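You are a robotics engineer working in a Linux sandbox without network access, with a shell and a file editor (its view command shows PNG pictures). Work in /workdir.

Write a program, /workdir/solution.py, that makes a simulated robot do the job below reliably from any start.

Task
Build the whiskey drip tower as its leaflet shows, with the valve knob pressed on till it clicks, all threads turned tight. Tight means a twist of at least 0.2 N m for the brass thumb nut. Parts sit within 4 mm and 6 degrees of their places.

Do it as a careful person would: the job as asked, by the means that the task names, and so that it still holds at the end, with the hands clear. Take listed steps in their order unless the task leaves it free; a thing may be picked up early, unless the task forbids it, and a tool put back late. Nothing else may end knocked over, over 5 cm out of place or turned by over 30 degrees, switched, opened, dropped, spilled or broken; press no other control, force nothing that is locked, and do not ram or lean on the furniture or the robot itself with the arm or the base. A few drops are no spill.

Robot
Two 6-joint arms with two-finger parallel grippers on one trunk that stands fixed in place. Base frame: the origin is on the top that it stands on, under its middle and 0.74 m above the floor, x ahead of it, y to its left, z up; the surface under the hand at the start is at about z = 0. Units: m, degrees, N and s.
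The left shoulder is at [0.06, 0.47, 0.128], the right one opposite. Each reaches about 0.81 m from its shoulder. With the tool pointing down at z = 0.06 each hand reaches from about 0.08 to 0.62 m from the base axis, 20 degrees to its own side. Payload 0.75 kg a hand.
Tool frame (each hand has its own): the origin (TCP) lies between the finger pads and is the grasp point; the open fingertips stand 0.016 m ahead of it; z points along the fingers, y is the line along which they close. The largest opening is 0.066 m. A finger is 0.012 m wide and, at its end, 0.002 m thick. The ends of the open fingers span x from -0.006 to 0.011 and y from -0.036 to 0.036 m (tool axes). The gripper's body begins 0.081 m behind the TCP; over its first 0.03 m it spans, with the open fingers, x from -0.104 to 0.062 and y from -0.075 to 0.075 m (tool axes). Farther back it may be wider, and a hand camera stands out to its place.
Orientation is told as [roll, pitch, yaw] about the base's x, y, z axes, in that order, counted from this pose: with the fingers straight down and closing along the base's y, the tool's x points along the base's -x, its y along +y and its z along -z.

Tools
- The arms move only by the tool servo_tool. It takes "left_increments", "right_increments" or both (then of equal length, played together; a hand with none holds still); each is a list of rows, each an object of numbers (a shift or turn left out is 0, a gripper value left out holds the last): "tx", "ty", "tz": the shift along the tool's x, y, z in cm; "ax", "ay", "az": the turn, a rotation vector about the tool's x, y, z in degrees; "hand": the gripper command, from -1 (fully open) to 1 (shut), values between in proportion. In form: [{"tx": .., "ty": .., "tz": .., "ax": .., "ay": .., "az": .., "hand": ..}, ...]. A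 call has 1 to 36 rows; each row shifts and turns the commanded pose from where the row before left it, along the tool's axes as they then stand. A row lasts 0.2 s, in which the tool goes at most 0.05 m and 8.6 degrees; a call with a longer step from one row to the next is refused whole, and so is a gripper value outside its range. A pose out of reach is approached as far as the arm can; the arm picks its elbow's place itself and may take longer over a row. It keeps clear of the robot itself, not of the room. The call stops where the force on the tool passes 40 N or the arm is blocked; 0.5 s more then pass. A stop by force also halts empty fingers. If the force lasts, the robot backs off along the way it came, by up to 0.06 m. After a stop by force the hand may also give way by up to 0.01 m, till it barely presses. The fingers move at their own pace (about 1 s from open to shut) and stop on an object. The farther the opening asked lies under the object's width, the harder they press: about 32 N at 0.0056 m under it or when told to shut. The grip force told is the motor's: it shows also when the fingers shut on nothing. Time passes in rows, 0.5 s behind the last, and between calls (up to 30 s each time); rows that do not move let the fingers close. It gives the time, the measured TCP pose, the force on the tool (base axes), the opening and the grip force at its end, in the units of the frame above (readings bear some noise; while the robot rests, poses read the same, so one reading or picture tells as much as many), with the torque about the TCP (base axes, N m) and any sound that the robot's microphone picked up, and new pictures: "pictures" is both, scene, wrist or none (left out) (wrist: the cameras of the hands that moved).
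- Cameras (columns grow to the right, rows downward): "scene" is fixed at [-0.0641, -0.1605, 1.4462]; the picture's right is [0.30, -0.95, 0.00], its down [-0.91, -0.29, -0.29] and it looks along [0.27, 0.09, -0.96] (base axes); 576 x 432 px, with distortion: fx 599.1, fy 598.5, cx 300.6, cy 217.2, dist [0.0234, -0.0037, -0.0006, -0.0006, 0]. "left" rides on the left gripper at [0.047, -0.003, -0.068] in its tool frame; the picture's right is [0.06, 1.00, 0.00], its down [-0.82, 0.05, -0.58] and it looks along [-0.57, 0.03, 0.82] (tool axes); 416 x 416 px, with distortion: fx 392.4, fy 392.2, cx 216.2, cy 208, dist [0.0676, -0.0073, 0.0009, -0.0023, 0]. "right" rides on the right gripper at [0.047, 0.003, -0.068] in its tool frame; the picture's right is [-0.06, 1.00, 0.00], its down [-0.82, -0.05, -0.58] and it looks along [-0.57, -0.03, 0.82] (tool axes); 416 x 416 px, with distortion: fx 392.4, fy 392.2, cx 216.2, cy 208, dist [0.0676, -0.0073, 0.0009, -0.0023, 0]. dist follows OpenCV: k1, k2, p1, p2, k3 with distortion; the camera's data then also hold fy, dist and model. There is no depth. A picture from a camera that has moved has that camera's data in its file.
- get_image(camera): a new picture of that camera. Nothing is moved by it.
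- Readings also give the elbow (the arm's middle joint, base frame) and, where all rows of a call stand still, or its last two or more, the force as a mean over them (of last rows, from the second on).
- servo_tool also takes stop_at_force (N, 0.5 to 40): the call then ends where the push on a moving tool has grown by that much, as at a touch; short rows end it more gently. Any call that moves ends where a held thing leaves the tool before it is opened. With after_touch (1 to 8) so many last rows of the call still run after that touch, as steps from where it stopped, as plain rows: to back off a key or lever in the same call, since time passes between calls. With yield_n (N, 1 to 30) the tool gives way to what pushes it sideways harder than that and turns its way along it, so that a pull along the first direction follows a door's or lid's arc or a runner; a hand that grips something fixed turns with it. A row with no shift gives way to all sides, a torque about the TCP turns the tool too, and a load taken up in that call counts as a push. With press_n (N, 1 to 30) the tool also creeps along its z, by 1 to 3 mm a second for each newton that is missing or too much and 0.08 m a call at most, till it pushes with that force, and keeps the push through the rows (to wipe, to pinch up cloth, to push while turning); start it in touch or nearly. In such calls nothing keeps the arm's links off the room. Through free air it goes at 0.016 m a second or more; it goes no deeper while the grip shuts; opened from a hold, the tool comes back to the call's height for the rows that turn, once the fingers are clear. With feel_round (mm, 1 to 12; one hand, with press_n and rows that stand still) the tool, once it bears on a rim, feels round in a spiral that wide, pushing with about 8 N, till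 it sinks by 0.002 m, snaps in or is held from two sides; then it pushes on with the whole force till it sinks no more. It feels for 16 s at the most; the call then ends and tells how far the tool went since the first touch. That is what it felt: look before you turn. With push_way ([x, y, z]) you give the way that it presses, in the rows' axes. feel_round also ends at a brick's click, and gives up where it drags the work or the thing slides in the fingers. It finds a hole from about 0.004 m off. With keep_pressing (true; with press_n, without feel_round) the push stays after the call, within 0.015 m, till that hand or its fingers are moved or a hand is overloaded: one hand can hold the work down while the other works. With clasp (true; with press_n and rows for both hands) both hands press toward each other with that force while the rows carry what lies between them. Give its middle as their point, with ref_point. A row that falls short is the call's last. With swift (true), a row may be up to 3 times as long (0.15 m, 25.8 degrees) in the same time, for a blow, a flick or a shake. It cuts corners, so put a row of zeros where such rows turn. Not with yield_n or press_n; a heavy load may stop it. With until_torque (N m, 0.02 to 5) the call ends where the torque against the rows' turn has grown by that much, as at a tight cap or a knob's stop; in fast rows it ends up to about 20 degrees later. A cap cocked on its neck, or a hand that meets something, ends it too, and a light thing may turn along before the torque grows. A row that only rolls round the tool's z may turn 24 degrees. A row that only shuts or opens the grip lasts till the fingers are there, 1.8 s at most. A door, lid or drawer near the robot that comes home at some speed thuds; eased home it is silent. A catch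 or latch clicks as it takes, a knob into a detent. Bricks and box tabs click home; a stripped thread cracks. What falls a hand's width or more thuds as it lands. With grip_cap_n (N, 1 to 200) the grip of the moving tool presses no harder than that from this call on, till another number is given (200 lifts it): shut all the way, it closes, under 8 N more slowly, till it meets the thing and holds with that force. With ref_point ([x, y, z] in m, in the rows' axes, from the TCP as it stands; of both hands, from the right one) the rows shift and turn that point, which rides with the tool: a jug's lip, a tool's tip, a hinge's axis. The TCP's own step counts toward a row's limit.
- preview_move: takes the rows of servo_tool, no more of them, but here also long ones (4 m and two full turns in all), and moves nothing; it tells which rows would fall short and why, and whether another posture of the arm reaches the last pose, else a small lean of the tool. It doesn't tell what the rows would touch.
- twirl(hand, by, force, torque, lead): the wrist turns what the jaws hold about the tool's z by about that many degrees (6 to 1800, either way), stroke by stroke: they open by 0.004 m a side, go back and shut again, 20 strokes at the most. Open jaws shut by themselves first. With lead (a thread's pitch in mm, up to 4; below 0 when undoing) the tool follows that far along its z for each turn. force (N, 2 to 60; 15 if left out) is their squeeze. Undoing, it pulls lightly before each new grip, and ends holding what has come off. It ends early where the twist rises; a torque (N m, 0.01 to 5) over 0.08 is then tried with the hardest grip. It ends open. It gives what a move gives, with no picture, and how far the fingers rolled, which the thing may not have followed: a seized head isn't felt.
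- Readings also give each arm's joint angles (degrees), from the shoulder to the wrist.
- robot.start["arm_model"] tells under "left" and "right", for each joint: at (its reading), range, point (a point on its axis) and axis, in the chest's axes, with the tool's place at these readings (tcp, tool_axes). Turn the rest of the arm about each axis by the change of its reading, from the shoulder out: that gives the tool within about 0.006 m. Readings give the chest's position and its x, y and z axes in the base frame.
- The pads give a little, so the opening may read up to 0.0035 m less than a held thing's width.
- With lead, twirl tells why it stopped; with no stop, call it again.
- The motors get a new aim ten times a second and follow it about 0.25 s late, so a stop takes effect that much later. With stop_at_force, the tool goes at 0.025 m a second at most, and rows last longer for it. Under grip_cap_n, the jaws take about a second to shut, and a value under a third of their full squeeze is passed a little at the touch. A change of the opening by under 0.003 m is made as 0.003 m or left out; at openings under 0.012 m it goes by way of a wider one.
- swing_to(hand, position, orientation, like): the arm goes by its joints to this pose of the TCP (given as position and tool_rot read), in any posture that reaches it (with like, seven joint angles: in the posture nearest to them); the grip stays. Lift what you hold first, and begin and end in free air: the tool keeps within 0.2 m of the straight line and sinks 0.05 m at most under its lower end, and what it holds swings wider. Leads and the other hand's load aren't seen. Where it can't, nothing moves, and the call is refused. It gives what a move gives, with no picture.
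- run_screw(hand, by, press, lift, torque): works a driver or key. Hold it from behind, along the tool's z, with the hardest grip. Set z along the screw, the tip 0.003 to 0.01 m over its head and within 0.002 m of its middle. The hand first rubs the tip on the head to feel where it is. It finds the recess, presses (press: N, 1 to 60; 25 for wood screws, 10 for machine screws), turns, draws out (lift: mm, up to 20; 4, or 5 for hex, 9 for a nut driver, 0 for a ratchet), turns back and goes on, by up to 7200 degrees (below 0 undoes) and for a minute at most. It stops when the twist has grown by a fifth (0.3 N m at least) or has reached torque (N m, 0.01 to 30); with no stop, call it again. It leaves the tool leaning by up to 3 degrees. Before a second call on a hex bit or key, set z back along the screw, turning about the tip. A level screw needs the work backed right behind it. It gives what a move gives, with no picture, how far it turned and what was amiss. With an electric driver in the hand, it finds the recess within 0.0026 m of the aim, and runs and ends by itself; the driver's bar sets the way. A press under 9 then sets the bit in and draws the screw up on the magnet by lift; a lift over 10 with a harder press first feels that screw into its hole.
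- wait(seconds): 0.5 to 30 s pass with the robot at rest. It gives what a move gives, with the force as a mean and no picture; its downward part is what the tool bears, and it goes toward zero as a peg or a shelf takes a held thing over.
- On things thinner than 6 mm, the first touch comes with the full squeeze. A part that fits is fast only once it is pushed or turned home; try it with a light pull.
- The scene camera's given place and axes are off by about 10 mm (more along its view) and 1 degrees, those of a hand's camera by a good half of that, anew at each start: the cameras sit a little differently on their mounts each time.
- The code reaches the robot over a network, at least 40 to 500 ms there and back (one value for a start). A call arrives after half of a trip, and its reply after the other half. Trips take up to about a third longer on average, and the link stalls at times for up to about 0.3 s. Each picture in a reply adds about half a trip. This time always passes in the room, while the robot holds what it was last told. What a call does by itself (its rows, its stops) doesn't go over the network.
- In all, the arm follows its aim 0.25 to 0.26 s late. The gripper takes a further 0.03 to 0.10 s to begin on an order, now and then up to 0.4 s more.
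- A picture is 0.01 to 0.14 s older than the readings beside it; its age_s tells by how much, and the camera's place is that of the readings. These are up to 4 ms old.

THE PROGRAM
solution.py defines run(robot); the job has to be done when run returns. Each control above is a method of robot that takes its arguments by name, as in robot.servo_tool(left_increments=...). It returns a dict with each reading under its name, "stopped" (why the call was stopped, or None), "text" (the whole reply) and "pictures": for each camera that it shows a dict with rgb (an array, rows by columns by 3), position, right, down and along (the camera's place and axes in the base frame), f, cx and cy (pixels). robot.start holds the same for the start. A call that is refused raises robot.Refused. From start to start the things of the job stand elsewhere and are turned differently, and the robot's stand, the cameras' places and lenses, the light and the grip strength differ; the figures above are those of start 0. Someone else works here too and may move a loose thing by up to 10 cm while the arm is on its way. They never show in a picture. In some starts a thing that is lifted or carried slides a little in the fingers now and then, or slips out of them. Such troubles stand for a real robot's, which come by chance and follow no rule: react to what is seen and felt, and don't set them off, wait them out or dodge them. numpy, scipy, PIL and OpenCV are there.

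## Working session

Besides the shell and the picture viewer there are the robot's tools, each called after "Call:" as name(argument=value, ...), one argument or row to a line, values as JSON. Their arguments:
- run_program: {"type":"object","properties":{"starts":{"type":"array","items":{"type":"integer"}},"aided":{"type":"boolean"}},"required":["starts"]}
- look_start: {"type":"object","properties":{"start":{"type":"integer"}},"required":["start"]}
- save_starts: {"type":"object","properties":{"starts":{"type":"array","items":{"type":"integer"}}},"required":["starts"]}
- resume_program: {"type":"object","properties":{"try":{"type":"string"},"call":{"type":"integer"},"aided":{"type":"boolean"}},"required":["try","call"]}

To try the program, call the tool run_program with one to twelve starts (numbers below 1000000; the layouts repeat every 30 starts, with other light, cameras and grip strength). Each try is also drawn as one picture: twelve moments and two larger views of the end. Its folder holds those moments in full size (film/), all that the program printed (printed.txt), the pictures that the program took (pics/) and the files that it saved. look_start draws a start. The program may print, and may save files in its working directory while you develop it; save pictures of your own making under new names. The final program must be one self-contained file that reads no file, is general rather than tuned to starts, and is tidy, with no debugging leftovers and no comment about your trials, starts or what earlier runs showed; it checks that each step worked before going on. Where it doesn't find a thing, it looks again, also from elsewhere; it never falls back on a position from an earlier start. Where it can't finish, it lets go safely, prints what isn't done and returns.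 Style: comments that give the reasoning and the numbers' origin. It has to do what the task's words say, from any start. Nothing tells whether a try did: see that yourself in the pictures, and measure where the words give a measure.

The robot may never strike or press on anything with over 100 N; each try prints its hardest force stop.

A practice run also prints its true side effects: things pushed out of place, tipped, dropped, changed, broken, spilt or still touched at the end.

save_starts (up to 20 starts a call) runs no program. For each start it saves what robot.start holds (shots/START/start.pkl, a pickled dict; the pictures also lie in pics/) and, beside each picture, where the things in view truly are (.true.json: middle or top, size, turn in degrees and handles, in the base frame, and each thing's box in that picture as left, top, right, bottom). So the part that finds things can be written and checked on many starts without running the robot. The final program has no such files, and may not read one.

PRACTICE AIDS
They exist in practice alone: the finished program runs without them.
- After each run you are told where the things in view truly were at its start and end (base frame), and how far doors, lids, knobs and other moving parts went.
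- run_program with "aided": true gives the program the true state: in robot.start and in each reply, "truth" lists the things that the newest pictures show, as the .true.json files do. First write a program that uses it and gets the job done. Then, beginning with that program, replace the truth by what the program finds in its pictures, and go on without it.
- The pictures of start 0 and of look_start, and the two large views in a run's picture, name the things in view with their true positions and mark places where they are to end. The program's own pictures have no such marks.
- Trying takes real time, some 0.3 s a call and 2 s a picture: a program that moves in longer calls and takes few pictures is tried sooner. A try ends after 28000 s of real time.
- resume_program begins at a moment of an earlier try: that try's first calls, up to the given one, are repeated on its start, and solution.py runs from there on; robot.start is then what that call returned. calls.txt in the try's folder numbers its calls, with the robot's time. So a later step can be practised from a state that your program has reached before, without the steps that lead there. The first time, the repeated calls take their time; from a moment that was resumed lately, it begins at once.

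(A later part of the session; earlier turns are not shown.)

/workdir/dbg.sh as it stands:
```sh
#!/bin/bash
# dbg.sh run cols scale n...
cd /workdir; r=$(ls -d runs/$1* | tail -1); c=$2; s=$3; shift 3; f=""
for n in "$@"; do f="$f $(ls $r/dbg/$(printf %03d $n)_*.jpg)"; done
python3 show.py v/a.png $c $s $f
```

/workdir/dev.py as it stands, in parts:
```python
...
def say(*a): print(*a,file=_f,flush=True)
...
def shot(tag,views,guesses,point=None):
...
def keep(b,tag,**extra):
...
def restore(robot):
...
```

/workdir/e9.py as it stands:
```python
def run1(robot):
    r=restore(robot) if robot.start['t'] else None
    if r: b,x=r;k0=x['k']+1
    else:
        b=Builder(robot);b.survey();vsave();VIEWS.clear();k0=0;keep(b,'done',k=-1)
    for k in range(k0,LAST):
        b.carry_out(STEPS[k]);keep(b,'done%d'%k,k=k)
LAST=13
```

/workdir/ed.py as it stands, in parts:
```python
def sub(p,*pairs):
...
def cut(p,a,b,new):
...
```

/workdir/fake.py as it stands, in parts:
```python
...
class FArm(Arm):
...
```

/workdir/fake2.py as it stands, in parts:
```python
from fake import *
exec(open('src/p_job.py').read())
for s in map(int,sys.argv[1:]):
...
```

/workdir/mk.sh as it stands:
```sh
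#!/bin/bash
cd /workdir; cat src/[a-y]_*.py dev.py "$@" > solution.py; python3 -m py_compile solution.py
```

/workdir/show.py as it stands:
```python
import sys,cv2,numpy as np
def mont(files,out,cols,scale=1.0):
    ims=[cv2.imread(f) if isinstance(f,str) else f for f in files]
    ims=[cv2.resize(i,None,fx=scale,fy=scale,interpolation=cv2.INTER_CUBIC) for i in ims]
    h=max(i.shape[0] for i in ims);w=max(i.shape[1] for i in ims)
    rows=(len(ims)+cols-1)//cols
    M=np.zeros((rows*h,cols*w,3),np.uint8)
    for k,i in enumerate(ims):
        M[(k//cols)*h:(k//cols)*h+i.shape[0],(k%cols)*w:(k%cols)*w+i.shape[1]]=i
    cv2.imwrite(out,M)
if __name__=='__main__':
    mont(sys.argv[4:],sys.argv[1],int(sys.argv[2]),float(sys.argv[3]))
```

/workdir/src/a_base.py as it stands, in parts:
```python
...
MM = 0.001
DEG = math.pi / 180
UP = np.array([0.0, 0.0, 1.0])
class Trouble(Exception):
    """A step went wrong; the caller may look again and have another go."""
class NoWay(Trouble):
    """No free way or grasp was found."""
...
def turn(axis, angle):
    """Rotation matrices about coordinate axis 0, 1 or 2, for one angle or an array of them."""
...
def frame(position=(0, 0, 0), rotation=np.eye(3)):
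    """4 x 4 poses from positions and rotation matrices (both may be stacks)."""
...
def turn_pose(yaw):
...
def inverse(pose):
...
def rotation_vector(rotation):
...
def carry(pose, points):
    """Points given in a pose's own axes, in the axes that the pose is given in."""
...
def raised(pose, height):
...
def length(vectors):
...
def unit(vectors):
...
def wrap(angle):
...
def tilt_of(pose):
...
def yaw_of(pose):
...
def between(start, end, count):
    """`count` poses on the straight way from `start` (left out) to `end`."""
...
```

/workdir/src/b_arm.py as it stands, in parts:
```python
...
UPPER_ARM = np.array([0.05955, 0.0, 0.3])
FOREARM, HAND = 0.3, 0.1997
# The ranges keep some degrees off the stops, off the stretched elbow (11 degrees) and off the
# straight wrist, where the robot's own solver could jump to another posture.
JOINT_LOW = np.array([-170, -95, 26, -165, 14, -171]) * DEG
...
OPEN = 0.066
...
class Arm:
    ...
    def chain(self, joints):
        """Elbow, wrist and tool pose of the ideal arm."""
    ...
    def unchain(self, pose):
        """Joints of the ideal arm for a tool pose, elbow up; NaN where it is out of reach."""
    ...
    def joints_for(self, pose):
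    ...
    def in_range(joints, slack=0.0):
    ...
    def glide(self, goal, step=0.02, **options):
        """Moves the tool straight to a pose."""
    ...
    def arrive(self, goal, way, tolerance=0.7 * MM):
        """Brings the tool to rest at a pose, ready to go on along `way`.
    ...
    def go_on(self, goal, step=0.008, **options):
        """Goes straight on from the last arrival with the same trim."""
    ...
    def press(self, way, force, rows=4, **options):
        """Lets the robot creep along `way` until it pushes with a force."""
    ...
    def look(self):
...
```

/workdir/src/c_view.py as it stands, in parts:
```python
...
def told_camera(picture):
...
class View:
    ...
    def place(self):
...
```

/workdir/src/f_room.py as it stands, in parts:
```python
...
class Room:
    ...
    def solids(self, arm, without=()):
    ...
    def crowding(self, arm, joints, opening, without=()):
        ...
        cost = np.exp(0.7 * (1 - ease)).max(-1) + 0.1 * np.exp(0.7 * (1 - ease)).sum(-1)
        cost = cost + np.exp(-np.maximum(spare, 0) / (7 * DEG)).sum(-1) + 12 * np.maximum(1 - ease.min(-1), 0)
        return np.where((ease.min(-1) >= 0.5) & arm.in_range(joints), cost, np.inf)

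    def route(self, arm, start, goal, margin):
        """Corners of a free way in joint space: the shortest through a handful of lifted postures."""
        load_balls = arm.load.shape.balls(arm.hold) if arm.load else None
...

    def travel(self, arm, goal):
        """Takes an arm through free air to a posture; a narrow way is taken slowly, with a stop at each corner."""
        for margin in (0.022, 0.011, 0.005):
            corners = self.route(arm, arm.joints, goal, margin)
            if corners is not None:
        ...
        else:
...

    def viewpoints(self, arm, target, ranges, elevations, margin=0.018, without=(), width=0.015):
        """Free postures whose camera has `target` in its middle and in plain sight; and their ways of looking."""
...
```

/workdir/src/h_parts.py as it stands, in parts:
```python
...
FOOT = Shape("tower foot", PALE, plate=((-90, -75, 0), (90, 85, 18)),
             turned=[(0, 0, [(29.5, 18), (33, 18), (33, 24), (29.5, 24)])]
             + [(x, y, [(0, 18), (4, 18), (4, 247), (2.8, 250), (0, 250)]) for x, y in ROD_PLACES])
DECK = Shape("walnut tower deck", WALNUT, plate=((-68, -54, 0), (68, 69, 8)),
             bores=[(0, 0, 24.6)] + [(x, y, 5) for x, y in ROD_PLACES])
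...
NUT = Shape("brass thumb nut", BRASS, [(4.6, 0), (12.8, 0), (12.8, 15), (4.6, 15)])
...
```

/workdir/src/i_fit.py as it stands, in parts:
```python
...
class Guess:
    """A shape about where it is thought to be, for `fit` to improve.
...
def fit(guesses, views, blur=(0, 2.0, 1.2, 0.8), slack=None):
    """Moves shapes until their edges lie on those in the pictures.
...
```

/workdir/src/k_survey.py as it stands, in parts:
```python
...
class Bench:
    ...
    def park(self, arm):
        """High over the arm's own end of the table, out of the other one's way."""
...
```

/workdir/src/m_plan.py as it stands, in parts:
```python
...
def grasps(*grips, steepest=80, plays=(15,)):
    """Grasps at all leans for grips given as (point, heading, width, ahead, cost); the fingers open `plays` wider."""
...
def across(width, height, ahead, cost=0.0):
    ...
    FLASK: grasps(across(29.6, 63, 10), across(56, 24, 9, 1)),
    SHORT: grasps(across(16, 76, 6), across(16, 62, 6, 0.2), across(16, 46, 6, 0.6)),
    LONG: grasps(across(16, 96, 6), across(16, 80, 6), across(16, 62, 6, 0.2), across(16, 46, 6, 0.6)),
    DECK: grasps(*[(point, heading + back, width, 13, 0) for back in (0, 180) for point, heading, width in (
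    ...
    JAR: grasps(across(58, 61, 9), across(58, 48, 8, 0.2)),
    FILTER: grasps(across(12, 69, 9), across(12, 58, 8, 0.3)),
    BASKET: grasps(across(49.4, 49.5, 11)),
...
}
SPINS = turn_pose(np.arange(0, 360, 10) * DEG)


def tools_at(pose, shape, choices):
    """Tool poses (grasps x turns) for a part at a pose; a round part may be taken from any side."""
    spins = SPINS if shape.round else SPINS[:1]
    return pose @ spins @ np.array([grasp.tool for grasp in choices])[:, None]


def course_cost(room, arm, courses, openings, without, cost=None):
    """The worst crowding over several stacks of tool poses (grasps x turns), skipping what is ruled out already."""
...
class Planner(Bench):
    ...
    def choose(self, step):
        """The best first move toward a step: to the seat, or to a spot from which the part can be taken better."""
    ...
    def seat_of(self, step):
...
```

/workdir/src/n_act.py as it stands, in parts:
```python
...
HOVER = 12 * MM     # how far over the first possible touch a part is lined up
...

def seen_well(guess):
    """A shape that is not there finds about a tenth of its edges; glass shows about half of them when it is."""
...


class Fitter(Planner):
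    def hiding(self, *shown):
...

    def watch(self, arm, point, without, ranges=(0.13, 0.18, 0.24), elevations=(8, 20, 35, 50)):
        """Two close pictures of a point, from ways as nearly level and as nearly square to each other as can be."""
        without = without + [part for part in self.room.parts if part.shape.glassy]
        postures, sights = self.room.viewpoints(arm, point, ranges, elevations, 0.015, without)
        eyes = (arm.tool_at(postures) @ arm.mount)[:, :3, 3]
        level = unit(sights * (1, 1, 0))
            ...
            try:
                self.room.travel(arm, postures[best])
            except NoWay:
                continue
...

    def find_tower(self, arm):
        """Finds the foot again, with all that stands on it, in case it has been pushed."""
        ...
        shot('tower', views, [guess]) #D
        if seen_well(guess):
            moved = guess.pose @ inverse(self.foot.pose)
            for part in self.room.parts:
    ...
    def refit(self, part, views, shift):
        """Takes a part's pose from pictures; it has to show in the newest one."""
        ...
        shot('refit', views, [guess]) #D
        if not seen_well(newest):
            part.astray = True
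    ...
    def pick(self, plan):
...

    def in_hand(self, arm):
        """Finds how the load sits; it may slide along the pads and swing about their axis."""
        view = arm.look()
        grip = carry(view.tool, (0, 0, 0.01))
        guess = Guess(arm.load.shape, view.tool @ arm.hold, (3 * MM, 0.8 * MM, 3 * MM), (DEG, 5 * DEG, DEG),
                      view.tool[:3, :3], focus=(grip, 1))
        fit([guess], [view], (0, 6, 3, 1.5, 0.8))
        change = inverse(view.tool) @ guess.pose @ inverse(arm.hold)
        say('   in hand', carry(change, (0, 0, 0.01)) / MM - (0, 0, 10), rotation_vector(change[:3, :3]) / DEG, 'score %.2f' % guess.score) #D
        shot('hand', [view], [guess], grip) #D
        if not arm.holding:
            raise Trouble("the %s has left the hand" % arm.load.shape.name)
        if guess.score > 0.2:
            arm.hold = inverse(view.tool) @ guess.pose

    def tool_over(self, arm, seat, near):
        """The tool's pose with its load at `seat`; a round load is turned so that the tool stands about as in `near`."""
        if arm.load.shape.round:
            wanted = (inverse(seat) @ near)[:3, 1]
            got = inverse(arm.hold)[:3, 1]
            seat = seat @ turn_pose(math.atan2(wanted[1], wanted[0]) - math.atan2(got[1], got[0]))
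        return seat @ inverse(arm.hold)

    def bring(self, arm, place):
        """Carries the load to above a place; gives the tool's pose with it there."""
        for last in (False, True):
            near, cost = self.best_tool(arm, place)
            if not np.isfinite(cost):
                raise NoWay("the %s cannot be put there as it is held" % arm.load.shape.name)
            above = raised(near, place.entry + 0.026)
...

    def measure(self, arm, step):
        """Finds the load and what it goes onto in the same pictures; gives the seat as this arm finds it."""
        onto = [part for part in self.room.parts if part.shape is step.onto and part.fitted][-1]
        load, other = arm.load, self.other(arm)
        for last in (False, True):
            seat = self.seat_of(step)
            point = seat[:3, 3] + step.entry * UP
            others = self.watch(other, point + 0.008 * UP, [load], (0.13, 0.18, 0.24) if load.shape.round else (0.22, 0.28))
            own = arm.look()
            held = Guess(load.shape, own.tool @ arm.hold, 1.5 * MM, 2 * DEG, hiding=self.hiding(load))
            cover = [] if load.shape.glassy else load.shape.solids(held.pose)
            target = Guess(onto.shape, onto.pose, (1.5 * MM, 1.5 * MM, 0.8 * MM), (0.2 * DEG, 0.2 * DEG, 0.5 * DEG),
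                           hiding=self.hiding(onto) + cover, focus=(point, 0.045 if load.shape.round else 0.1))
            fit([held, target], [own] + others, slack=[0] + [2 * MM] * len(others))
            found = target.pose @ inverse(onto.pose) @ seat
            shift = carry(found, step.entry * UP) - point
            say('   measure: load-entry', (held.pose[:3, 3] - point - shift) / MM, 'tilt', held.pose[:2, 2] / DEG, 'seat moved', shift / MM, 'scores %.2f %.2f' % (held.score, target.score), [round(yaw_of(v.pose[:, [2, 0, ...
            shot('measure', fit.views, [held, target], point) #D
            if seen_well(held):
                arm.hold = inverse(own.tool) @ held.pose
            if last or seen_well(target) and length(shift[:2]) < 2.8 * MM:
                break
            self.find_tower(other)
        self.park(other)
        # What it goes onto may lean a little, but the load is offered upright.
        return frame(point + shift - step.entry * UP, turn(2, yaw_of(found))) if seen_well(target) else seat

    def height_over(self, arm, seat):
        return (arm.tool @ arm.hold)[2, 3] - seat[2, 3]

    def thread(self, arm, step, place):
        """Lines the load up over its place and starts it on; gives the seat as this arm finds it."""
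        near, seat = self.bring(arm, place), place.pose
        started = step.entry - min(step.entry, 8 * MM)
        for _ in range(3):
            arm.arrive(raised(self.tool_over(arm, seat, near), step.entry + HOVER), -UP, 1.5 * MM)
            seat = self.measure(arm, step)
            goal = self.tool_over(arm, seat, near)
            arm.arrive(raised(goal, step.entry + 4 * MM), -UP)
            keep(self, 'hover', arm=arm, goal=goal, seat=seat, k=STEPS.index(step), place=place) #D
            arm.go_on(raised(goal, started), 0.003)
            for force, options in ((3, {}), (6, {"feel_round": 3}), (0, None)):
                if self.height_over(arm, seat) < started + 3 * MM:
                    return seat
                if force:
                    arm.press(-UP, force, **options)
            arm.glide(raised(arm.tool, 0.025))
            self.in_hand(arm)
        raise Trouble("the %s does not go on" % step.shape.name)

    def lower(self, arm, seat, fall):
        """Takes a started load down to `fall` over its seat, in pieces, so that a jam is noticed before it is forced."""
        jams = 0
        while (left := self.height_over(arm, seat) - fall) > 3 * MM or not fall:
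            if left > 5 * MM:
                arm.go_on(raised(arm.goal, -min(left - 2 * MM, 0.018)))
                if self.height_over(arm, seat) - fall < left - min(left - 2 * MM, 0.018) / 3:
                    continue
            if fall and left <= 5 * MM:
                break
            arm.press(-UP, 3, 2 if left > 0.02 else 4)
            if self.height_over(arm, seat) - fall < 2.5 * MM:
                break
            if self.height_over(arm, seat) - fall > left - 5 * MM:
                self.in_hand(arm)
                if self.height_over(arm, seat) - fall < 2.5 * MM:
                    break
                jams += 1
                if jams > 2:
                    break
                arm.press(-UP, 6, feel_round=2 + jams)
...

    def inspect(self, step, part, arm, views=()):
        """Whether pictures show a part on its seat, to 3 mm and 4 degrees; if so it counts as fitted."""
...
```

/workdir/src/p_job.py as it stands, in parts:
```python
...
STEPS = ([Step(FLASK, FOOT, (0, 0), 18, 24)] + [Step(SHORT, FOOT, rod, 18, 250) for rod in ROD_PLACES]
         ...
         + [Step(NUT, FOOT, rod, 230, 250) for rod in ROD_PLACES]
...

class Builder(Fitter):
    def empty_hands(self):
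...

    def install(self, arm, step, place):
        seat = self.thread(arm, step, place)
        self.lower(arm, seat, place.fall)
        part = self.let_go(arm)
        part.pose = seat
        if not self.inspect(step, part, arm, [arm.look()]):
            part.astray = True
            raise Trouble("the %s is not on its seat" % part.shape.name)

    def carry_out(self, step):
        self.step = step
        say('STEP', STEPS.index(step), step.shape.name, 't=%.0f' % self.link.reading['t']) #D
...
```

```bash
cd /workdir && python3 - <<'E'
from ed import *
# --- room
sub('src/f_room.py',
'''        cost = cost + np.exp(-np.maximum(spare, 0) / (7 * DEG)).sum(-1) + 12 * np.maximum(1 - ease.min(-1), 0)
        return np.where((ease.min(-1) >= 0.5) & arm.in_range(joints), cost, np.inf)
''','''        cost = cost + np.exp(-np.maximum(spare, 0) / (7 * DEG)).sum(-1) + 12 * np.maximum(1 - ease.min(-1), 0)
        # A load that sits 2 degrees askew in the hand moves the wrist by about 8 mm, so that much reach is kept in hand.
        cost = cost + 2.5 * np.exp((length(arm.chain(joints)[1] - arm.shoulder) - FULL_REACH) / (8 * MM))
        return np.where((ease.min(-1) >= 0.5) & arm.in_range(joints), cost, np.inf)
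''',
'''    def travel(self, arm, goal):
        """Takes an arm through free air to a posture; a narrow way is taken slowly, with a stop at each corner."""
        for margin in (0.022, 0.011, 0.005):
''','''    def travel(self, arm, goal, margins=(0.022, 0.011, 0.005)):
        """Takes an arm through free air to a posture; a narrow way is taken slowly, with a stop at each corner."""
        for margin in margins:
''')
sub('src/b_arm.py',"FOREARM, HAND = 0.3, 0.1997\n","FOREARM, HAND = 0.3, 0.1997\nFULL_REACH = 0.601      # from shoulder to wrist, with the elbow at the end of the range below\n")
# --- plan
sub('src/m_plan.py',
"SHORT: grasps(across(16, 76, 6), across(16, 62, 6, 0.2), across(16, 46, 6, 0.6)),",
"SHORT: grasps(across(16, 76, 6), across(16, 62, 6, 0.2), across(16, 46, 6, 0.6), across(16, 62, 12.5, 2)),",
"LONG: grasps(across(16, 96, 6), across(16, 80, 6), across(16, 62, 6, 0.2), across(16, 46, 6, 0.6)),",
"LONG: grasps(across(16, 96, 6), across(16, 80, 6), across(16, 62, 6, 0.2), across(16, 46, 6, 0.6),\n                 across(16, 72, 12.5, 2)),",
"FILTER: grasps(across(12, 69, 9), across(12, 58, 8, 0.3)),",
"FILTER: grasps(across(12, 69, 9), across(12, 58, 8, 0.3), across(12, 58, 12, 1.5), across(12, 42, 11, 2)),",
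'''def tools_at(pose, shape, choices):
    """Tool poses (grasps x turns) for a part at a pose; a round part may be taken from any side."""
    spins = SPINS if shape.round else SPINS[:1]
    return pose @ spins @ np.array([grasp.tool for grasp in choices])[:, None]
''','''def tools_at(pose, shape, choices):
    """Tool poses (grasps x turns) for a part at a pose; a round part may be taken from any side."""
    if shape.round and tilt_of(pose) > 5 * DEG:
        # The turns count from the one that has the fingers closing level.
        pose = pose @ turn_pose(math.atan2(pose[2, 1], pose[2, 0]))
    return pose @ (SPINS if shape.round else SPINS[:1]) @ np.array([grasp.tool for grasp in choices])[:, None]
''',
"SPINS = turn_pose(np.arange(0, 360, 10) * DEG)","SPINS = turn_pose(np.arange(0, 360, 7.5) * DEG)")
cut('src/n_act.py','def seen_well','class Fitter','''def seen_well(guess, share=0.66):
    """A part that is there shows about three quarters of its edges, and one of glass under half; asks a share of that."""
    return guess.score > share * (0.45 if guess.shape.glassy else 0.76)


''')
sub('src/n_act.py',
"ranges=(0.13, 0.18, 0.24), elevations=(8, 20, 35, 50)):","ranges=(0.16, 0.2, 0.25), elevations=(8, 20, 35, 50)):",
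"        postures, sights = self.room.viewpoints(arm, point, ranges, elevations, 0.015, without)\n",
"        if arm.opening < OPEN - 2 * MM:\n            arm.grip(OPEN)\n        postures, sights = self.room.viewpoints(arm, point, ranges, elevations, 0.026, without)\n",
"                self.room.travel(arm, postures[best])\n","                self.room.travel(arm, postures[best], (0.022,))\n",
'''        if seen_well(guess):
            moved =''','''        if seen_well(guess, 0.5):
            moved =''',
"if not seen_well(newest):","if not seen_well(newest, 0.48):")
cut('src/n_act.py','    def in_hand','    def tool_over','''    def in_hand(self, arm):
        """Finds how the load sits; it may have slid along the pads and swung about their axis."""
        if not arm.holding:
            raise Trouble("the %s has left the hand" % arm.load.shape.name)
        view = arm.look()
        grip = frame((0, 0, 0.01))

        def tried(swing, shift, twist, blur):
            pose = view.tool @ grip @ frame(rotation=turn(1, swing)) @ inverse(grip) @ arm.hold
            return fit([Guess(arm.load.shape, pose, (shift, 0.8 * MM, shift), (DEG, twist, DEG), view.tool[:3, :3],
                              focus=((view.tool @ grip)[:3, 3], 1))], [view], blur)[0]

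        # One picture tells little of a swing, so the load is taken to have moved only if that fits clearly better.
        best = tried(0, 1 * MM, 0.4 * DEG, (3, 1.5, 0.8))
        kept = best.score
        for swings in ([0], np.arange(-75, 76, 10) * DEG):
            for swing in swings:
                guess = tried(swing, 3 * MM, 5 * DEG, (0, 6, 3, 1.5, 0.8))
                if guess.score > max(best.score, kept + 0.06) and seen_well(guess, 0.5):
                    best = guess
            if seen_well(best, 0.8):
                break
        change = inverse(view.tool) @ best.pose @ inverse(arm.hold) #D
        say('   in hand', carry(change, (0, 0, 0.01)) / MM - (0, 0, 10), rotation_vector(change[:3, :3]) / DEG, 'score %.2f %.2f' % (kept, best.score)) #D
        shot('hand', [view], [best], (view.tool @ grip)[:3, 3]) #D
        if seen_well(best, 0.4):
            arm.hold = inverse(view.tool) @ best.pose

''')
cut('src/n_act.py','    def measure','    def height_over','''    def measure(self, arm, step):
        """Finds the load and what it goes onto in the same pictures.

        Gives the seat as this arm finds it, or None if the load is not in the hand as was thought.
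        """
        onto = [part for part in self.room.parts if part.shape is step.onto and part.fitted][-1]
        load, other = arm.load, self.other(arm)
        for last in (False, True):
            seat = self.seat_of(step)
            point = seat[:3, 3] + step.entry * UP
            others = self.watch(other, point + 0.008 * UP, [load], (0.16, 0.2, 0.25) if load.shape.round else (0.22, 0.28))
            own = arm.look()
            held = Guess(load.shape, own.tool @ arm.hold, 1.5 * MM, 2 * DEG, hiding=self.hiding(load))
            cover = [] if load.shape.glassy else load.shape.solids(held.pose)
            target = Guess(onto.shape, onto.pose, (1.5 * MM, 1.5 * MM, 0.8 * MM), (0.2 * DEG, 0.2 * DEG, 0.5 * DEG),
                           hiding=self.hiding(onto) + cover, focus=(point, 0.045 if load.shape.round else 0.1))
            fit([held, target], [own] + others, slack=[0] + [2 * MM] * len(others))
            found = target.pose @ inverse(onto.pose) @ seat
            shift = carry(found, step.entry * UP) - point
            say('   measure: load-entry', (held.pose[:3, 3] - point - shift) / MM, 'tilt', held.pose[:2, 2] / DEG, 'seat moved', shift / MM, 'scores %.2f %.2f' % (held.score, target.score), [round(yaw_of(v.pose[:, [2, 0, 1]]) / DEG) for v in [own] + others], '' if load.shape.round else 'yaw %.2f' % (wrap(yaw_of(held.pose) - yaw_of(found)) / DEG)) #D
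            shot('measure', fit.views, [held, target], point) #D
            if seen_well(held, 0.6):
                arm.hold = inverse(own.tool) @ held.pose
            if last or seen_well(target, 0.5) and length(shift[:2]) < 2.8 * MM:
                break
            self.find_tower(other)
        self.park(other)
        if not seen_well(target, 0.4) and onto is not self.foot:
            onto.fitted, onto.astray = False, True
            raise Trouble("the %s does not show in its place" % onto.shape.name)
        if not seen_well(held, 0.6):
            return None
        # What it goes onto may lean a little, but the load is offered upright.
        return frame(point + shift - step.entry * UP, turn(2, yaw_of(found))) if seen_well(target, 0.4) else seat

''')
cut('src/n_act.py','    def thread','    def inspect','''    def thread(self, arm, step, place):
        """Lines the load up over its place and starts it on; gives the seat as this arm finds it."""
        started = step.entry - min(step.entry, 8 * MM)
        for _ in range(4):
            near = self.bring(arm, place)
            arm.arrive(raised(self.tool_over(arm, place.pose, near), step.entry + HOVER), -UP, 1.5 * MM)
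            seat = self.measure(arm, step)
            if seat is None:
                continue
            place.pose, goal = seat, self.tool_over(arm, seat, near)
            arm.arrive(raised(goal, step.entry + 4 * MM), -UP)
            keep(self, 'hover', arm=arm, goal=goal, seat=seat, k=STEPS.index(step), place=place) #D
            arm.go_on(raised(goal, started), 0.003)
            for force, options in ((3, {}), (6, {"feel_round": 3}), (0, None)):
                if self.height_over(arm, seat) < started + 3 * MM:
                    return seat
                if force:
                    arm.press(-UP, force, **options)
            arm.glide(raised(arm.tool, 0.025))
        raise Trouble("the %s does not go on" % step.shape.name)

    def lower(self, arm, seat, fall):
        """Takes a started load down to `fall` over its seat, in pieces, so that a jam is noticed before it is forced."""
        def left():
            return self.height_over(arm, seat) - fall

        remedies = [lambda: arm.press(-UP, 3, 2), lambda: self.in_hand(arm), lambda: arm.press(-UP, 6, feel_round=3)]
        remedies += remedies[:1] * 2
        while (before := left()) > 5 * MM:
            piece = min(before - 2 * MM, 0.015)
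            arm.go_on(raised(arm.goal, -piece))
            while left() > max(before - piece / 3, 5 * MM) and piece > 8 * MM:
                if not remedies:
                    raise Trouble("the %s has jammed" % arm.load.shape.name)
                remedies.pop(0)()
            if piece <= 8 * MM:
                break
        if not fall:
            arm.press(-UP, 3)
        say('   lowered to %.1f' % (left() / MM)) #D

    def withdraw(self, arm):
        """Takes an empty hand away from what is between or next to its fingers, in straight pieces, into the open."""
        for _ in range(4):
            tool = arm.tool
            back = -unit(tool[:3, 2] * (1, 1, 0))
            goals = [frame(0.04 * unit(way)) @ tool for way in (-tool[:3, 2], UP, UP - tool[:3, 2], back, back + 0.3 * UP)]
            gaps = [self.room.gaps(arm, arm.joints_for(between(tool, goal, 8))) for goal in goals]
            best = np.argmax([gap.min() + 0.1 * gap.mean() for gap in gaps])
            if gaps[best][-1] < self.room.gaps(arm, arm.joints) or gaps[best].min() < -0.5:
                return
            arm.glide(goals[best], 0.012)
            if gaps[best][-1] > 0.018:
                return

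    def release(self, arm):
        """Opens the fingers so that they are as far from the load as from anything else."""
        part, plays = arm.load, np.array([8, 13, 18, 26]) * MM
        part.pose = arm.tool @ arm.hold
        openings = np.minimum(arm.grasp.width + plays, OPEN)
        room = [min(self.room.gaps(arm, arm.joints, opening=opening, without=[part]), (opening - arm.grasp.width) / 2)
                + 0.05 * opening for opening in openings]
        arm.grip(openings[np.argmax(room)] if part.shape.round else openings[1])
        arm.load = None
        return part

    def put_down(self, arm, place):
        near = self.bring(arm, place)
        if place.upright and arm.load.shape.height > 3 * arm.load.shape.radius:
            # A slender part topples unless it is truly upright, which only a view from the side tells.
            other = self.other(arm)
            views = self.watch(other, carry(arm.tool @ arm.hold, arm.load.shape.middle), [arm.load])
            self.park(other)
            held = Guess(arm.load.shape, arm.tool @ arm.hold, 1.5 * MM, 2 * DEG, hiding=self.hiding(arm.load))
            if seen_well(fit([held], [arm.look()] + views, slack=[0] + [2 * MM] * len(views))[0]):
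                arm.hold = inverse(arm.tool) @ held.pose
        goal = self.tool_over(arm, place.pose, near)
        arm.arrive(raised(goal, place.entry + 6 * MM), -UP, 1.2 * MM)
        arm.go_on(raised(goal, 1 * MM))
        arm.press(-UP, 2)
        part = self.release(arm)
        self.withdraw(arm)
        self.refit(part, [arm.look()], 2 * MM)

''')
sub('src/n_act.py',"place.upright and arm.load","tilt_of(place.pose) < DEG and arm.load")
cut('src/p_job.py','    def install','    def carry_out','''    def install(self, arm, step, place):
        seat = self.thread(arm, step, place)
        self.lower(arm, seat, place.fall)
        part = self.release(arm)
        part.pose = seat
        self.withdraw(arm)
        if not self.inspect(step, part, arm, [arm.look()]):
            part.astray = True
            raise Trouble("the %s is not on its seat" % part.shape.name)

''')
sub('src/p_job.py',"        for _ in range(3):\n            for arm in self.arms:\n                self.park(arm)\n","        for _ in range(3):\n            for arm in self.arms:\n                if self.room.gaps(arm, arm.joints) < 0.015:\n                    self.withdraw(arm)\n                self.park(arm)\n")
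E
./mk.sh e9.py && python3 fake2.py 6 17 0 1
```

```text
6  flas:l-64(1) spac:l50(1) spac:l50(1) spac:l-64(1) deck:l44(1) jar:r-72(2) filt:r57(1) bask:r-72(3) spre:r-44(1) spac:l57(1) spac:l50(1) spac:l-50(1) deck:l-44(0) nut:l-44(1) nut:l38(1) nut:l-38(1) tank:r-50(0) rod:r-57(0) lid:l-44(0) knob:r-50(1) 16s
17  flas:r-64(1) spac:r-64(1) spac:l50(1) spac:r50(1) deck:l-50/F60(11) jar:r-16(2) filt:r50(0) bask:r-72(3) spre:r-44(1) spac:r-50(1) spac:l50(1) spac:r-50(1) deck:l-50(0) nut:r-44(1) nut:l-44(1) nut:l16(5)>r-44(1) tank:r50(0) rod:r-50(0) lid:r-44(0) knob:r-44(0) 27s
0  flas:r-64(1) spac:l57(1) spac:l50(1) spac:l-57(1) deck:l44(1) jar:r-72(2) filt:l-50(0) bask:r-72(3) spre:r-44(1) spac:l57(1) spac:l50(1) spac:l57(1) deck:l-44(0) nut:l-44(1) nut:l-44(1) nut:l-38(4) tank:r-50(0) rod:r-57(0) lid:r-50(1) knob:r16(5)>r-50(0) 29s
1  flas:r-64(1) spac:l50(1) spac:r-57(1) spac:l50(1) deck:l-50(1) jar:r-64(1) filt:r50(0) bask:r-64(1) spre:r-24(1) spac:l50(1) spac:r-50(1) spac:l-50(1) deck:l31(4)>l-38(1) nut:l-44(1) nut:l-50(2) nut:l-38(1) tank:r-44(0) rod:r-44(0) lid:r-38(0) knob:r16(5)>r-44(0) 31s
```

```bash
cd /workdir && cat > src/o_turn.py <<'E'


# ---------------------------------------------------------------- turning the nuts

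TURNING = grasps(across(25.6, 12, 11), steepest=57, plays=(11,))


class Turner(Fitter):
    def plan_strokes(self, nut, seat):
        """The arm, the grasp and its turns (clockwise, in order) that give the longest free stroke about a nut."""
        best = (-np.inf, None)
        turns = np.arange(len(SPINS))
        for arm in self.arms:
            tools = tools_at(seat, NUT, TURNING)
            cost = course_cost(self.room, arm, [tools, raised(tools, nut.pose[2, 3] - seat[2, 3] + 0.01)],
                               np.array([grasp.opening for grasp in TURNING]), [nut])
            joints = arm.joints_for(tools)
            cost[~(abs(joints - np.roll(joints, 1, 1)).max(-1) < 22 * DEG)] = np.inf
            for count in range(4, 20):
                runs = (turns[:, None] - np.arange(count)) % len(turns)
                worth = math.log(count) - 0.35 * cost[:, runs].max(-1)
                grasp, first = np.unravel_index(worth.argmax(), worth.shape)
                if worth.max() > best[0]:
                    best = (worth.max(), (arm, TURNING[grasp], SPINS[runs[first]]))
        if best[1] is None:
            raise NoWay("no hand can turn the nut")
        return best[1]
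E
sed -i 's/^class Builder(Fitter)/class Builder(Turner)/' src/p_job.py
cat > e11.py <<'E'
def mom(arm): return np.array(arm.link.reading[arm.name+'_moment'])
def side(b,nut,arm,tag):
    o=b.other(arm);V=b.watch(o,nut.middle,[nut]);g=Guess(NUT,nut.pose,(1.5*MM,1.5*MM,4*MM),2*DEG,hiding=b.hiding(nut));t=Guess(FOOT,b.foot.pose,MM,.2*DEG,hiding=b.hiding(b.foot),focus=(nut.middle,.04))
    d=[p for p in b.room.parts if p.shape is DECK][-1];d=max([p for p in b.room.parts if p.shape is DECK],key=lambda p:p.pose[2,3])
    t=Guess(DECK,d.pose,MM,.2*DEG,hiding=b.hiding(d),focus=(nut.middle,.06))
    fit([g,t],V,slack=[MM]*len(V));say(tag,'nut z over deck %.2f'%((g.pose[2,3]-carry(t.pose@inverse(d.pose),nut.pose[:3,3]*(1,1,0)+.23*UP)[2])/MM),'tilt %.1f'%(tilt_of(g.pose)/DEG),g.score,t.score);shot(tag,fit.views,[g,t]);nut.pose=frame(g.pose[:3,3],b.foot.pose[:3,:3])
def run1(robot):
    b,x=restore(robot)
    for k in range(x['k']+1,13):
        b.carry_out(STEPS[k]);keep(b,'done%d'%k,k=k)
    step=b.step=STEPS[13]
    for a in b.arms: b.park(a)
    plan=b.choose(step);say(plan.arm.name,plan.grasp.lean,plan.place.final);b.pick(plan);arm=plan.arm
    near=b.bring(arm,plan.place);arm.arrive(raised(b.tool_over(arm,plan.place.pose,near),step.entry+HOVER),-UP,1.5*MM)
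    seat=b.measure(arm,step);goal=b.tool_over(arm,seat,near);arm.arrive(raised(goal,step.entry+4*MM),-UP)
    keep(b,'nuthover',arm=arm,goal=goal,seat=seat,k=12)
    for h in (20,17,14):
        arm.go_on(raised(goal,h*MM),.003);say('h',b.height_over(arm,seat)/MM)
    arm.press(-UP,3);say('h',b.height_over(arm,seat)/MM)
    keep(b,'nuton',arm=arm,goal=goal,seat=seat,k=12)
    nut=b.release(arm);b.withdraw(arm);b.park(arm);side(b,nut,arm,'placed');b.park(b.other(arm))
    keep(b,'nutfree',nut=nut,seat=seat,k=12)
    arm,grasp,spins=b.plan_strokes(nut,seat);say(arm.name,grasp.lean,len(spins))
E
./mk.sh e11.py
```

```text
(no output)
```

Call:
resume_program(
  try="021_start6",
  call=574,
)

```text
start 6: the program ran to its end; ended at 2778 s after 850 calls; force stops 0; side effects: none; picture: runs/023_start6/film.png
truly, at the start (base frame, m): tower foot middle [0.411, 0.016, 0.125], turned -77.0 degrees; catch flask middle [0.2, 0.033, 0.034], turned 88.0 degrees; short copper spacer middle [0.269, 0.194, 0.052], turned -90.0 degrees; long black spacer middle [0.319, 0.219, 0.062], turned -90.0 degrees; short copper spacer middle [0.269, 0.244, 0.052], turned -90.0 degrees; long black spacer middle [0.319, 0.269, 0.062], turned -90.0 degrees; short copper spacer middle [0.269, 0.294, 0.052], turned -90.0 degrees; long black spacer middle [0.319, 0.319, 0.062], turned -90.0 degrees; walnut tower deck middle [0.451, 0.386, 0.024], turned -90.0 degrees; walnut tower deck middle [0.451, 0.234, 0.024], turned -90.0 degrees; clear spice jar middle [0.297, -0.439, 0.035], turned -88.0 degrees; stem filter middle [0.553, -0.272, 0.045], turned -108.0 degrees; spice basket middle [0.259, -0.065, 0.028], turned 50.0 degrees; drip spreader middle [0.286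, -0.309, 0.016], turned -42.0 degrees; amber whiskey tank middle [0.502, -0.335, 0.037], turned -155.0 degrees; valve rod middle [0.49, -0.27, 0.057], turned -90.0 degrees
truly, at the end (base frame, m): tower foot middle [0.411, 0.016, 0.125], turned -77.0 degrees; long black spacer middle [0.461, 0.027, 0.168], turned 174.0 degrees; short copper spacer middle [0.356, 0.06, 0.062], turned -108.0 degrees; long black spacer middle [0.356, 0.06, 0.168], turned 133.0 degrees; short copper spacer middle [0.379, -0.048, 0.062], turned -148.0 degrees; long black spacer middle [0.319, 0.32, 0.062], turned -90.0 degrees; walnut tower deck middle [0.414, 0.017, 0.11], turned -78.0 degrees; walnut tower deck middle [0.414, 0.017, 0.231], turned -77.0 degrees; clear spice jar middle [0.407, 0.017, 0.127], turned 72.0 degrees; spice basket middle [0.406, 0.016, 0.15], turned 124.0 degrees; drip spreader middle [0.407, 0.016, 0.186], turned 24.0 degrees; amber whiskey tank middle [0.502, -0.335, 0.037], turned -155.0 degrees; valve rod middle [0.49, -0.27, 0.057], turned -90.0 degrees; tank lid middle [0.508, -0.478, 0.01], turned 52.0 degrees; brass thumb nut middle [0.19, 0.475, 0.008], turned 48.0 degrees; brass thumb nut middle [0.247, 0.345, 0.016], turned -156.0 degrees
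walnut tower deck: the walnut tower deck is not on its seat
walnut tower deck: the walnut tower deck is nowhere to be seen
walnut tower deck: the walnut tower deck is nowhere to be seen
walnut tower deck: the walnut tower deck is nowhere to be seen
walnut tower deck: the walnut tower deck is nowhere to be seen
walnut tower deck: the walnut tower deck is nowhere to be seen
walnut tower deck: the walnut tower deck is nowhere to be seen
```

```bash
cd /workdir; ./lg.sh 023 3 | cut -c1-180 | head -90
```

```text
#### 023_start6
restore ../021_start6/ck_trouble_1317.5.pkl
STEP 12 walnut tower deck t=1318
 plan left lean -44 w 44.4 cost 0.1 fall 0 from [445.67 234.15 19.81] 
 refit [ 0.03 -0.55 -0.19] z 19.6 tilt 0.2 score 0.83 0.83 #1
 refit [ 0.38 -0.07 -0.17] z 19.5 tilt 0.2 score 0.85 0.89 #2
 arrive [1.13 1.57 2.68]
 arrive [ 0.17 0.02 -0.14]
 go_on [0.72 0.3 1.02] F [-4. 1.2 1.1]
 gripped 44.0 32.8 [ 1.17 -0.77 -0.91]
 in hand [-0.29 0.09 -0.57] [0.02 0.11 0.06] score 0.82 0.82 #3
 arrive [-0.9 2.06 -0.13]
 arrive [ 0.51 1.11 -0.04]
 measure: load-entry [-0.34 -0.47 10.68] tilt [-0.08 -0.25] seat moved [-0.54 -0.37 0.87] scores 0.80 0.73 [-76, 100, 21] yaw -0.26 #4
 arrive [ 2.08 1.7 -0.77]
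 arrive [ 0.14 -0.52 -0.02]
 go_on [ 0.33 0.1 -1.07] F [ 5.9 -5. 2.1]
 go_on [ 0.2 -0.35 -4.89] F [ 7.3 -4.8 4. ]
 go_on [-0.21 0.14 -7.37] F [ 6.8 -4.4 4.7]
 press [-0.02 -0.01 0.01] F [ 6.4 -4.5 4.9]
 lowered to 4.0
 inspect [ 1.03 -1.93 1.12] tilt 0.7 score 0.29 #5
 inspect [ 0.21 -0.63 1.8 ] tilt 0.3 score 0.31 #6
 TROUBLE the walnut tower deck is not on its seat
== keep trouble 1406.5 cpu 2 real 1226
 tower [-0.38 -0.21 -0. ] yaw -0.36 score 0.63 #7
 inspect [-0.07 -0.5 0.65] tilt 0.0 score 0.43 #8
 TROUBLE the walnut tower deck is nowhere to be seen
== keep trouble 1690.0 cpu 15 real 1449
 TROUBLE the walnut tower deck is nowhere to be seen
== keep trouble 1910.5 cpu 25 real 1611
 TROUBLE the walnut tower deck is nowhere to be seen
== keep trouble 2131.1 cpu 35 real 1765
 TROUBLE the walnut tower deck is nowhere to be seen
== keep trouble 2351.0 cpu 44 real 1942
 !! t=2419 the right upper arm leant on something, up to 11 N
 !! t=2422 the right upper arm leant on something, up to 9 N
 TROUBLE the walnut tower deck is nowhere to be seen
== keep trouble 2564.2 cpu 54 real 2104
 TROUBLE the walnut tower deck is nowhere to be seen
== keep trouble 2778.3 cpu 64 real 2271
Traceback (most recent call last):
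 File "solution.py", line 2099, in run
 try: run1(robot)
 



^^^^^^^
 File "solution.py", line 2112, in run1
 b.carry_out(STEPS[k]);keep(b,'done%d'%k,k=k)
 










^^^^^^^^^^
 File "solution.py", line 2054, in carry_out
 raise Trouble("the %s could not be fitted" % step.shape.name)
<run_path>.Trouble: the walnut tower deck could not be fitted
```

```bash
cd /workdir && ./dbg.sh 023 1 1 4 6 8
```

```text
(no output)
```

View /workdir/v/a.png

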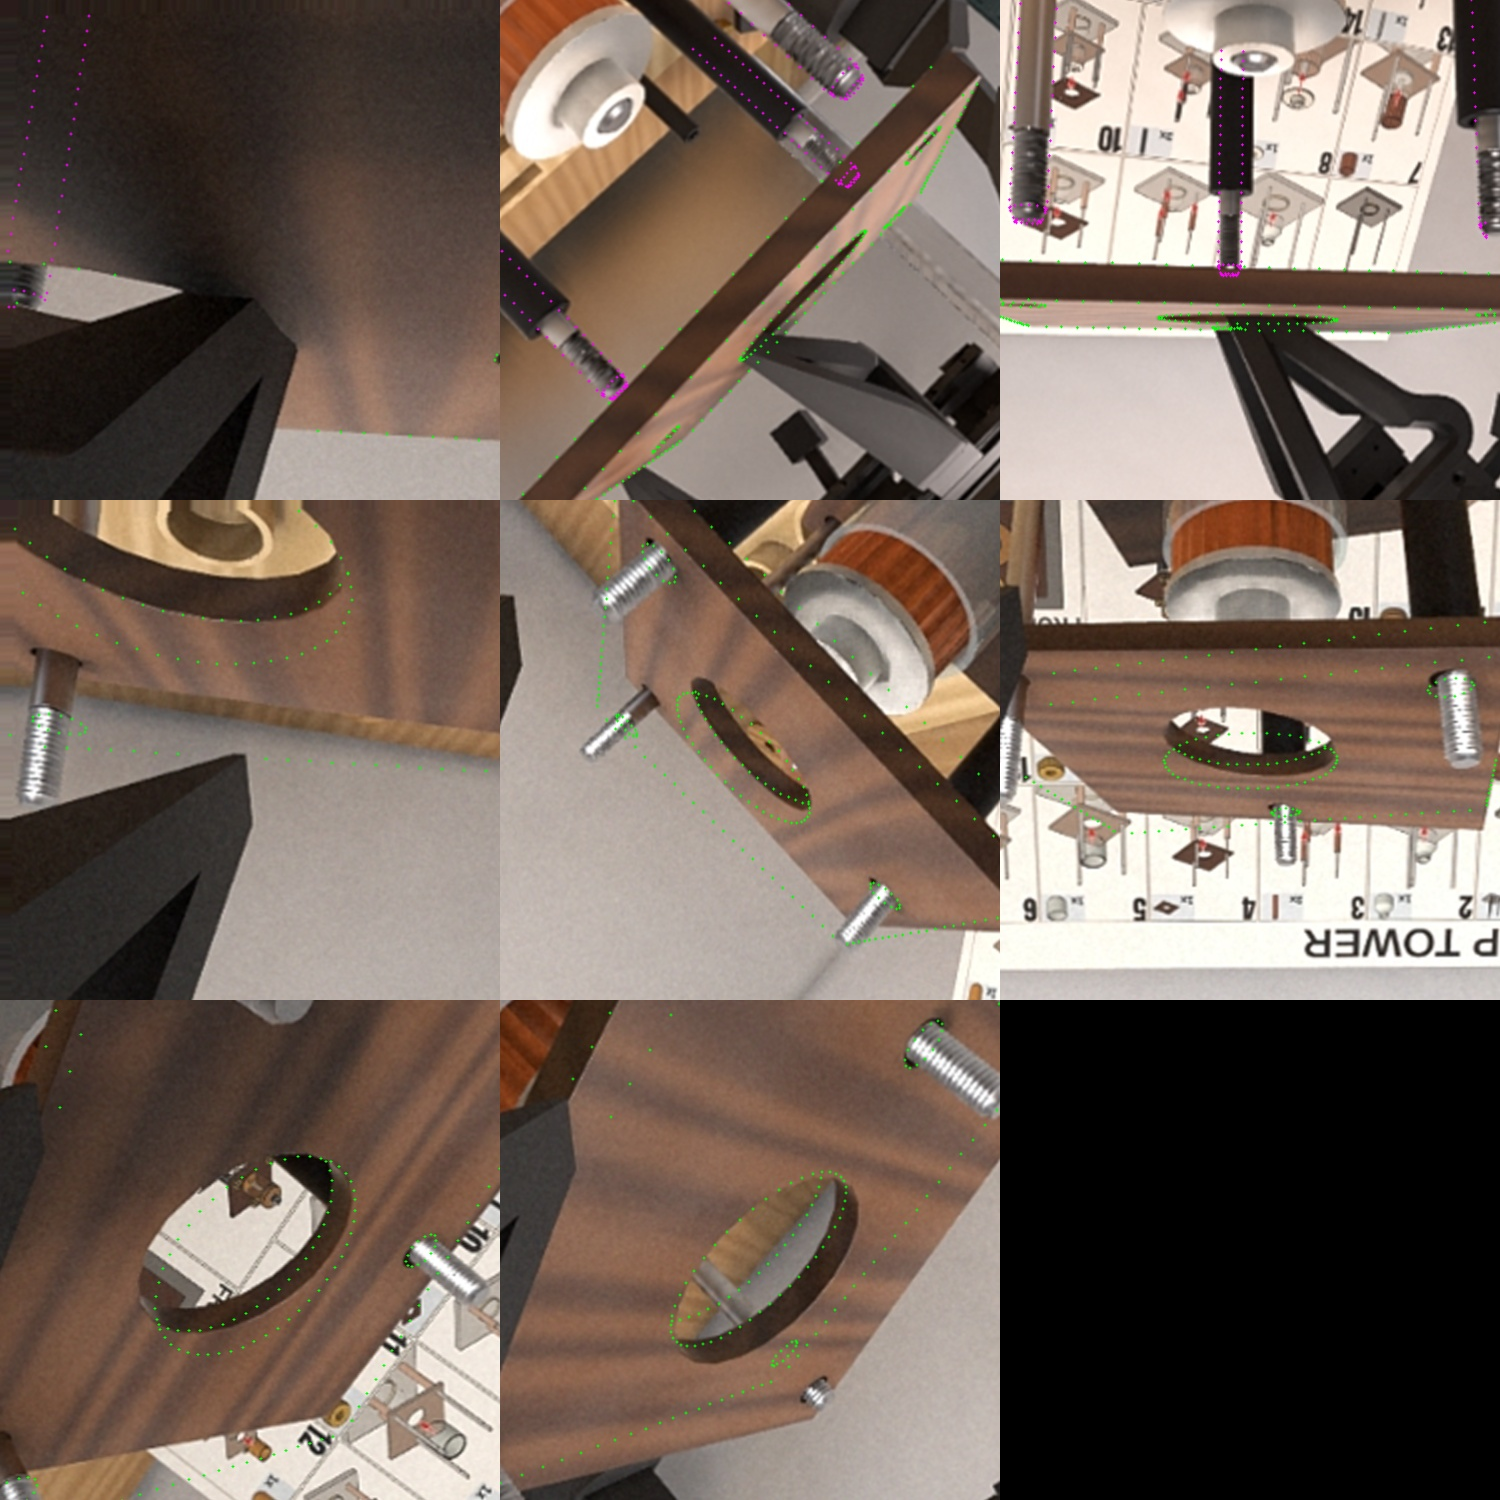

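```bash
cd /workdir && ls runs/023_start6 runs/023_start6/film; grep -n -E ' (241[0-9]|242[0-5])\.[0-9] s' runs/023_start6/calls.txt | cut -c1-200; python3 - <<'E'
import cv2,glob
im=cv2.imread('runs/023_start6/film.png');print(im.shape)
cv2.imwrite('v/a.png',im[im.shape[0]//2:])
E
```

```text
runs/023_start6:
calls.txt
ck_hover_1386.5.pkl
ck_trouble_1406.5.pkl
ck_trouble_1690.0.pkl
ck_trouble_1910.5.pkl
ck_trouble_2131.1.pkl
ck_trouble_2351.0.pkl
ck_trouble_2564.2.pkl
ck_trouble_2778.3.pkl
dbg
film
film.png
log.txt
pics
printed.txt
solution.py

runs/023_start6/film:
00_0s.png
01_53s.png
02_116s.png
03_249s.png
04_412s.png
05_634s.png
06_878s.png
07_1095s.png
08_1348s.png
09_1854s.png
10_2280s.png
11_2778s.png
1201:1201 2411.5 s servo_tool
1202:1202 2411.9 s get_image
1203:1203 2415.6 s servo_tool
1204:1204 2416.1 s get_image
1205:1205 2419.2 s servo_tool
1206:1206 2419.7 s get_image
1207:1207 2422.4 s servo_tool
1208:1208 2422.7 s get_image
1209:1209 2425.4 s servo_tool
1210:1210 2425.8 s get_image
(1000, 1280, 3)
```

View /workdir/v/a.png

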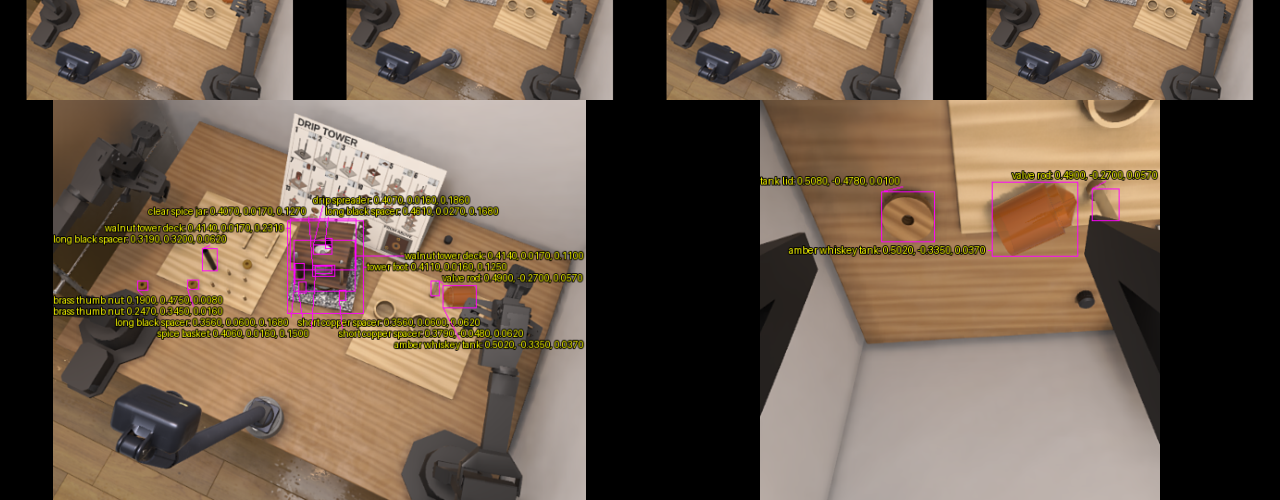

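```bash
cd /workdir && ls runs/023_start6/pics | wc -l; ls runs/023_start6/pics | tail -5; python3 - <<'E'
from fake import *
import re
fs=sorted(glob.glob('runs/023_start6/pics/*right.json'))
a=FArm('right');out=[]
for f in fs:
    d=json.load(open(f))
    if not out: print(d.keys())
    out.append(1)
    t=d.get('time_s') or d.get('t')
    if t and 2405<t<2432:
        P=told_camera(d);q=a.unchain(P@inverse(a.mount));e,w,tl=a.chain(q);print(f[-16:],t,q/DEG,'elbow',e/MM,'wrist',w/MM,'tool',tl[:3,3]/MM)
E
grep -h 'leant' runs/*/log.txt runs/*/printed.txt | cut -c1-150 | sort | uniq -c
```

```text
790
994_left.png
996_left.json
996_left.png
998_left.json
998_left.png
dict_keys(['position', 'right', 'down', 'along', 'f', 'cx', 'cy', 'fy', 'dist', 'model', 'age_s'])
      1       !! t=2419  the right upper arm leant on something, up to 11 N
      1       !! t=2422  the right upper arm leant on something, up to 9 N
      1 right 173.1 [ 0.1276 -0.2395  0.2545] [-0.8  1.4 55.8] err [ 0.5  2.6 -3. ] [-1.  -0.3  0. ] stopped in row 2 (right hand): the arm was blocked (upper
      1 the right upper arm leant on something, up to 17 N
```

```bash
cd /workdir && python3 - <<'E'
from fake import *
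a=FArm('right')
for n in range(1198,1213):
  for f in glob.glob('runs/023_start6/pics/%d_right.json'%n):
    d=json.load(open(f))
    P=told_camera(d);q=a.unchain(P@inverse(a.mount));e,w,tl=a.chain(q);print(f[-16:],q/DEG,'elbow',e/MM,'wrist',w/MM,'tool',tl[:3,3]/MM)
E
grep -l 'leant' runs/*/log.txt runs/*/printed.txt; python3 - <<'E'
import cv2
im=cv2.imread('/workdir/runs/023_start6/film/11_2778s.png');print(im.shape)
a=cv2.imread('/workdir/shots/6/pics/000_scene.png');cv2.imwrite('/workdir/v/a.png',cv2.resize(a,None,fx=2,fy=2,interpolation=cv2.INTER_CUBIC))
E
```

```text
/1204_right.json [ -7.35  17.48  54.43  28.7  107.89  33.87] elbow [ 205.68 -488.8   396.27] wrist [ 488.5  -525.31  489.44] tool [ 493.71 -433.96  311.94]
/1206_right.json [  3.92  13.96  61.6   16.98 117.24  43.26] elbow [ 189.88 -461.11  404.77] wrist [ 479.73 -441.26  479.54] tool [ 430.08 -392.68  292.31]
/1208_right.json [ -4.22  -4.32  86.67  24.08 121.77  37.14] elbow [  96.69 -472.71  431.63] wrist [ 393.22 -494.59  471.54] tool [ 314.95 -419.36  303.93]
/1210_right.json [-72.07 -63.03 124.95  45.46 127.52  74.86] elbow [ -14.01 -241.3   317.12] wrist [  67.48 -493.12  458.35] tool [ 157.95 -406.04  303.07]
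/1212_right.json [-40.07 -67.34 133.7   59.29 121.66  73.28] elbow [-134.3  -306.55  298.52] wrist [  76.   -483.46  418.85] tool [ 123.24 -332.22  297.3 ]
runs/007_start21/log.txt
runs/023_start6/log.txt
runs/015_start13/printed.txt
(400, 640, 3)
```

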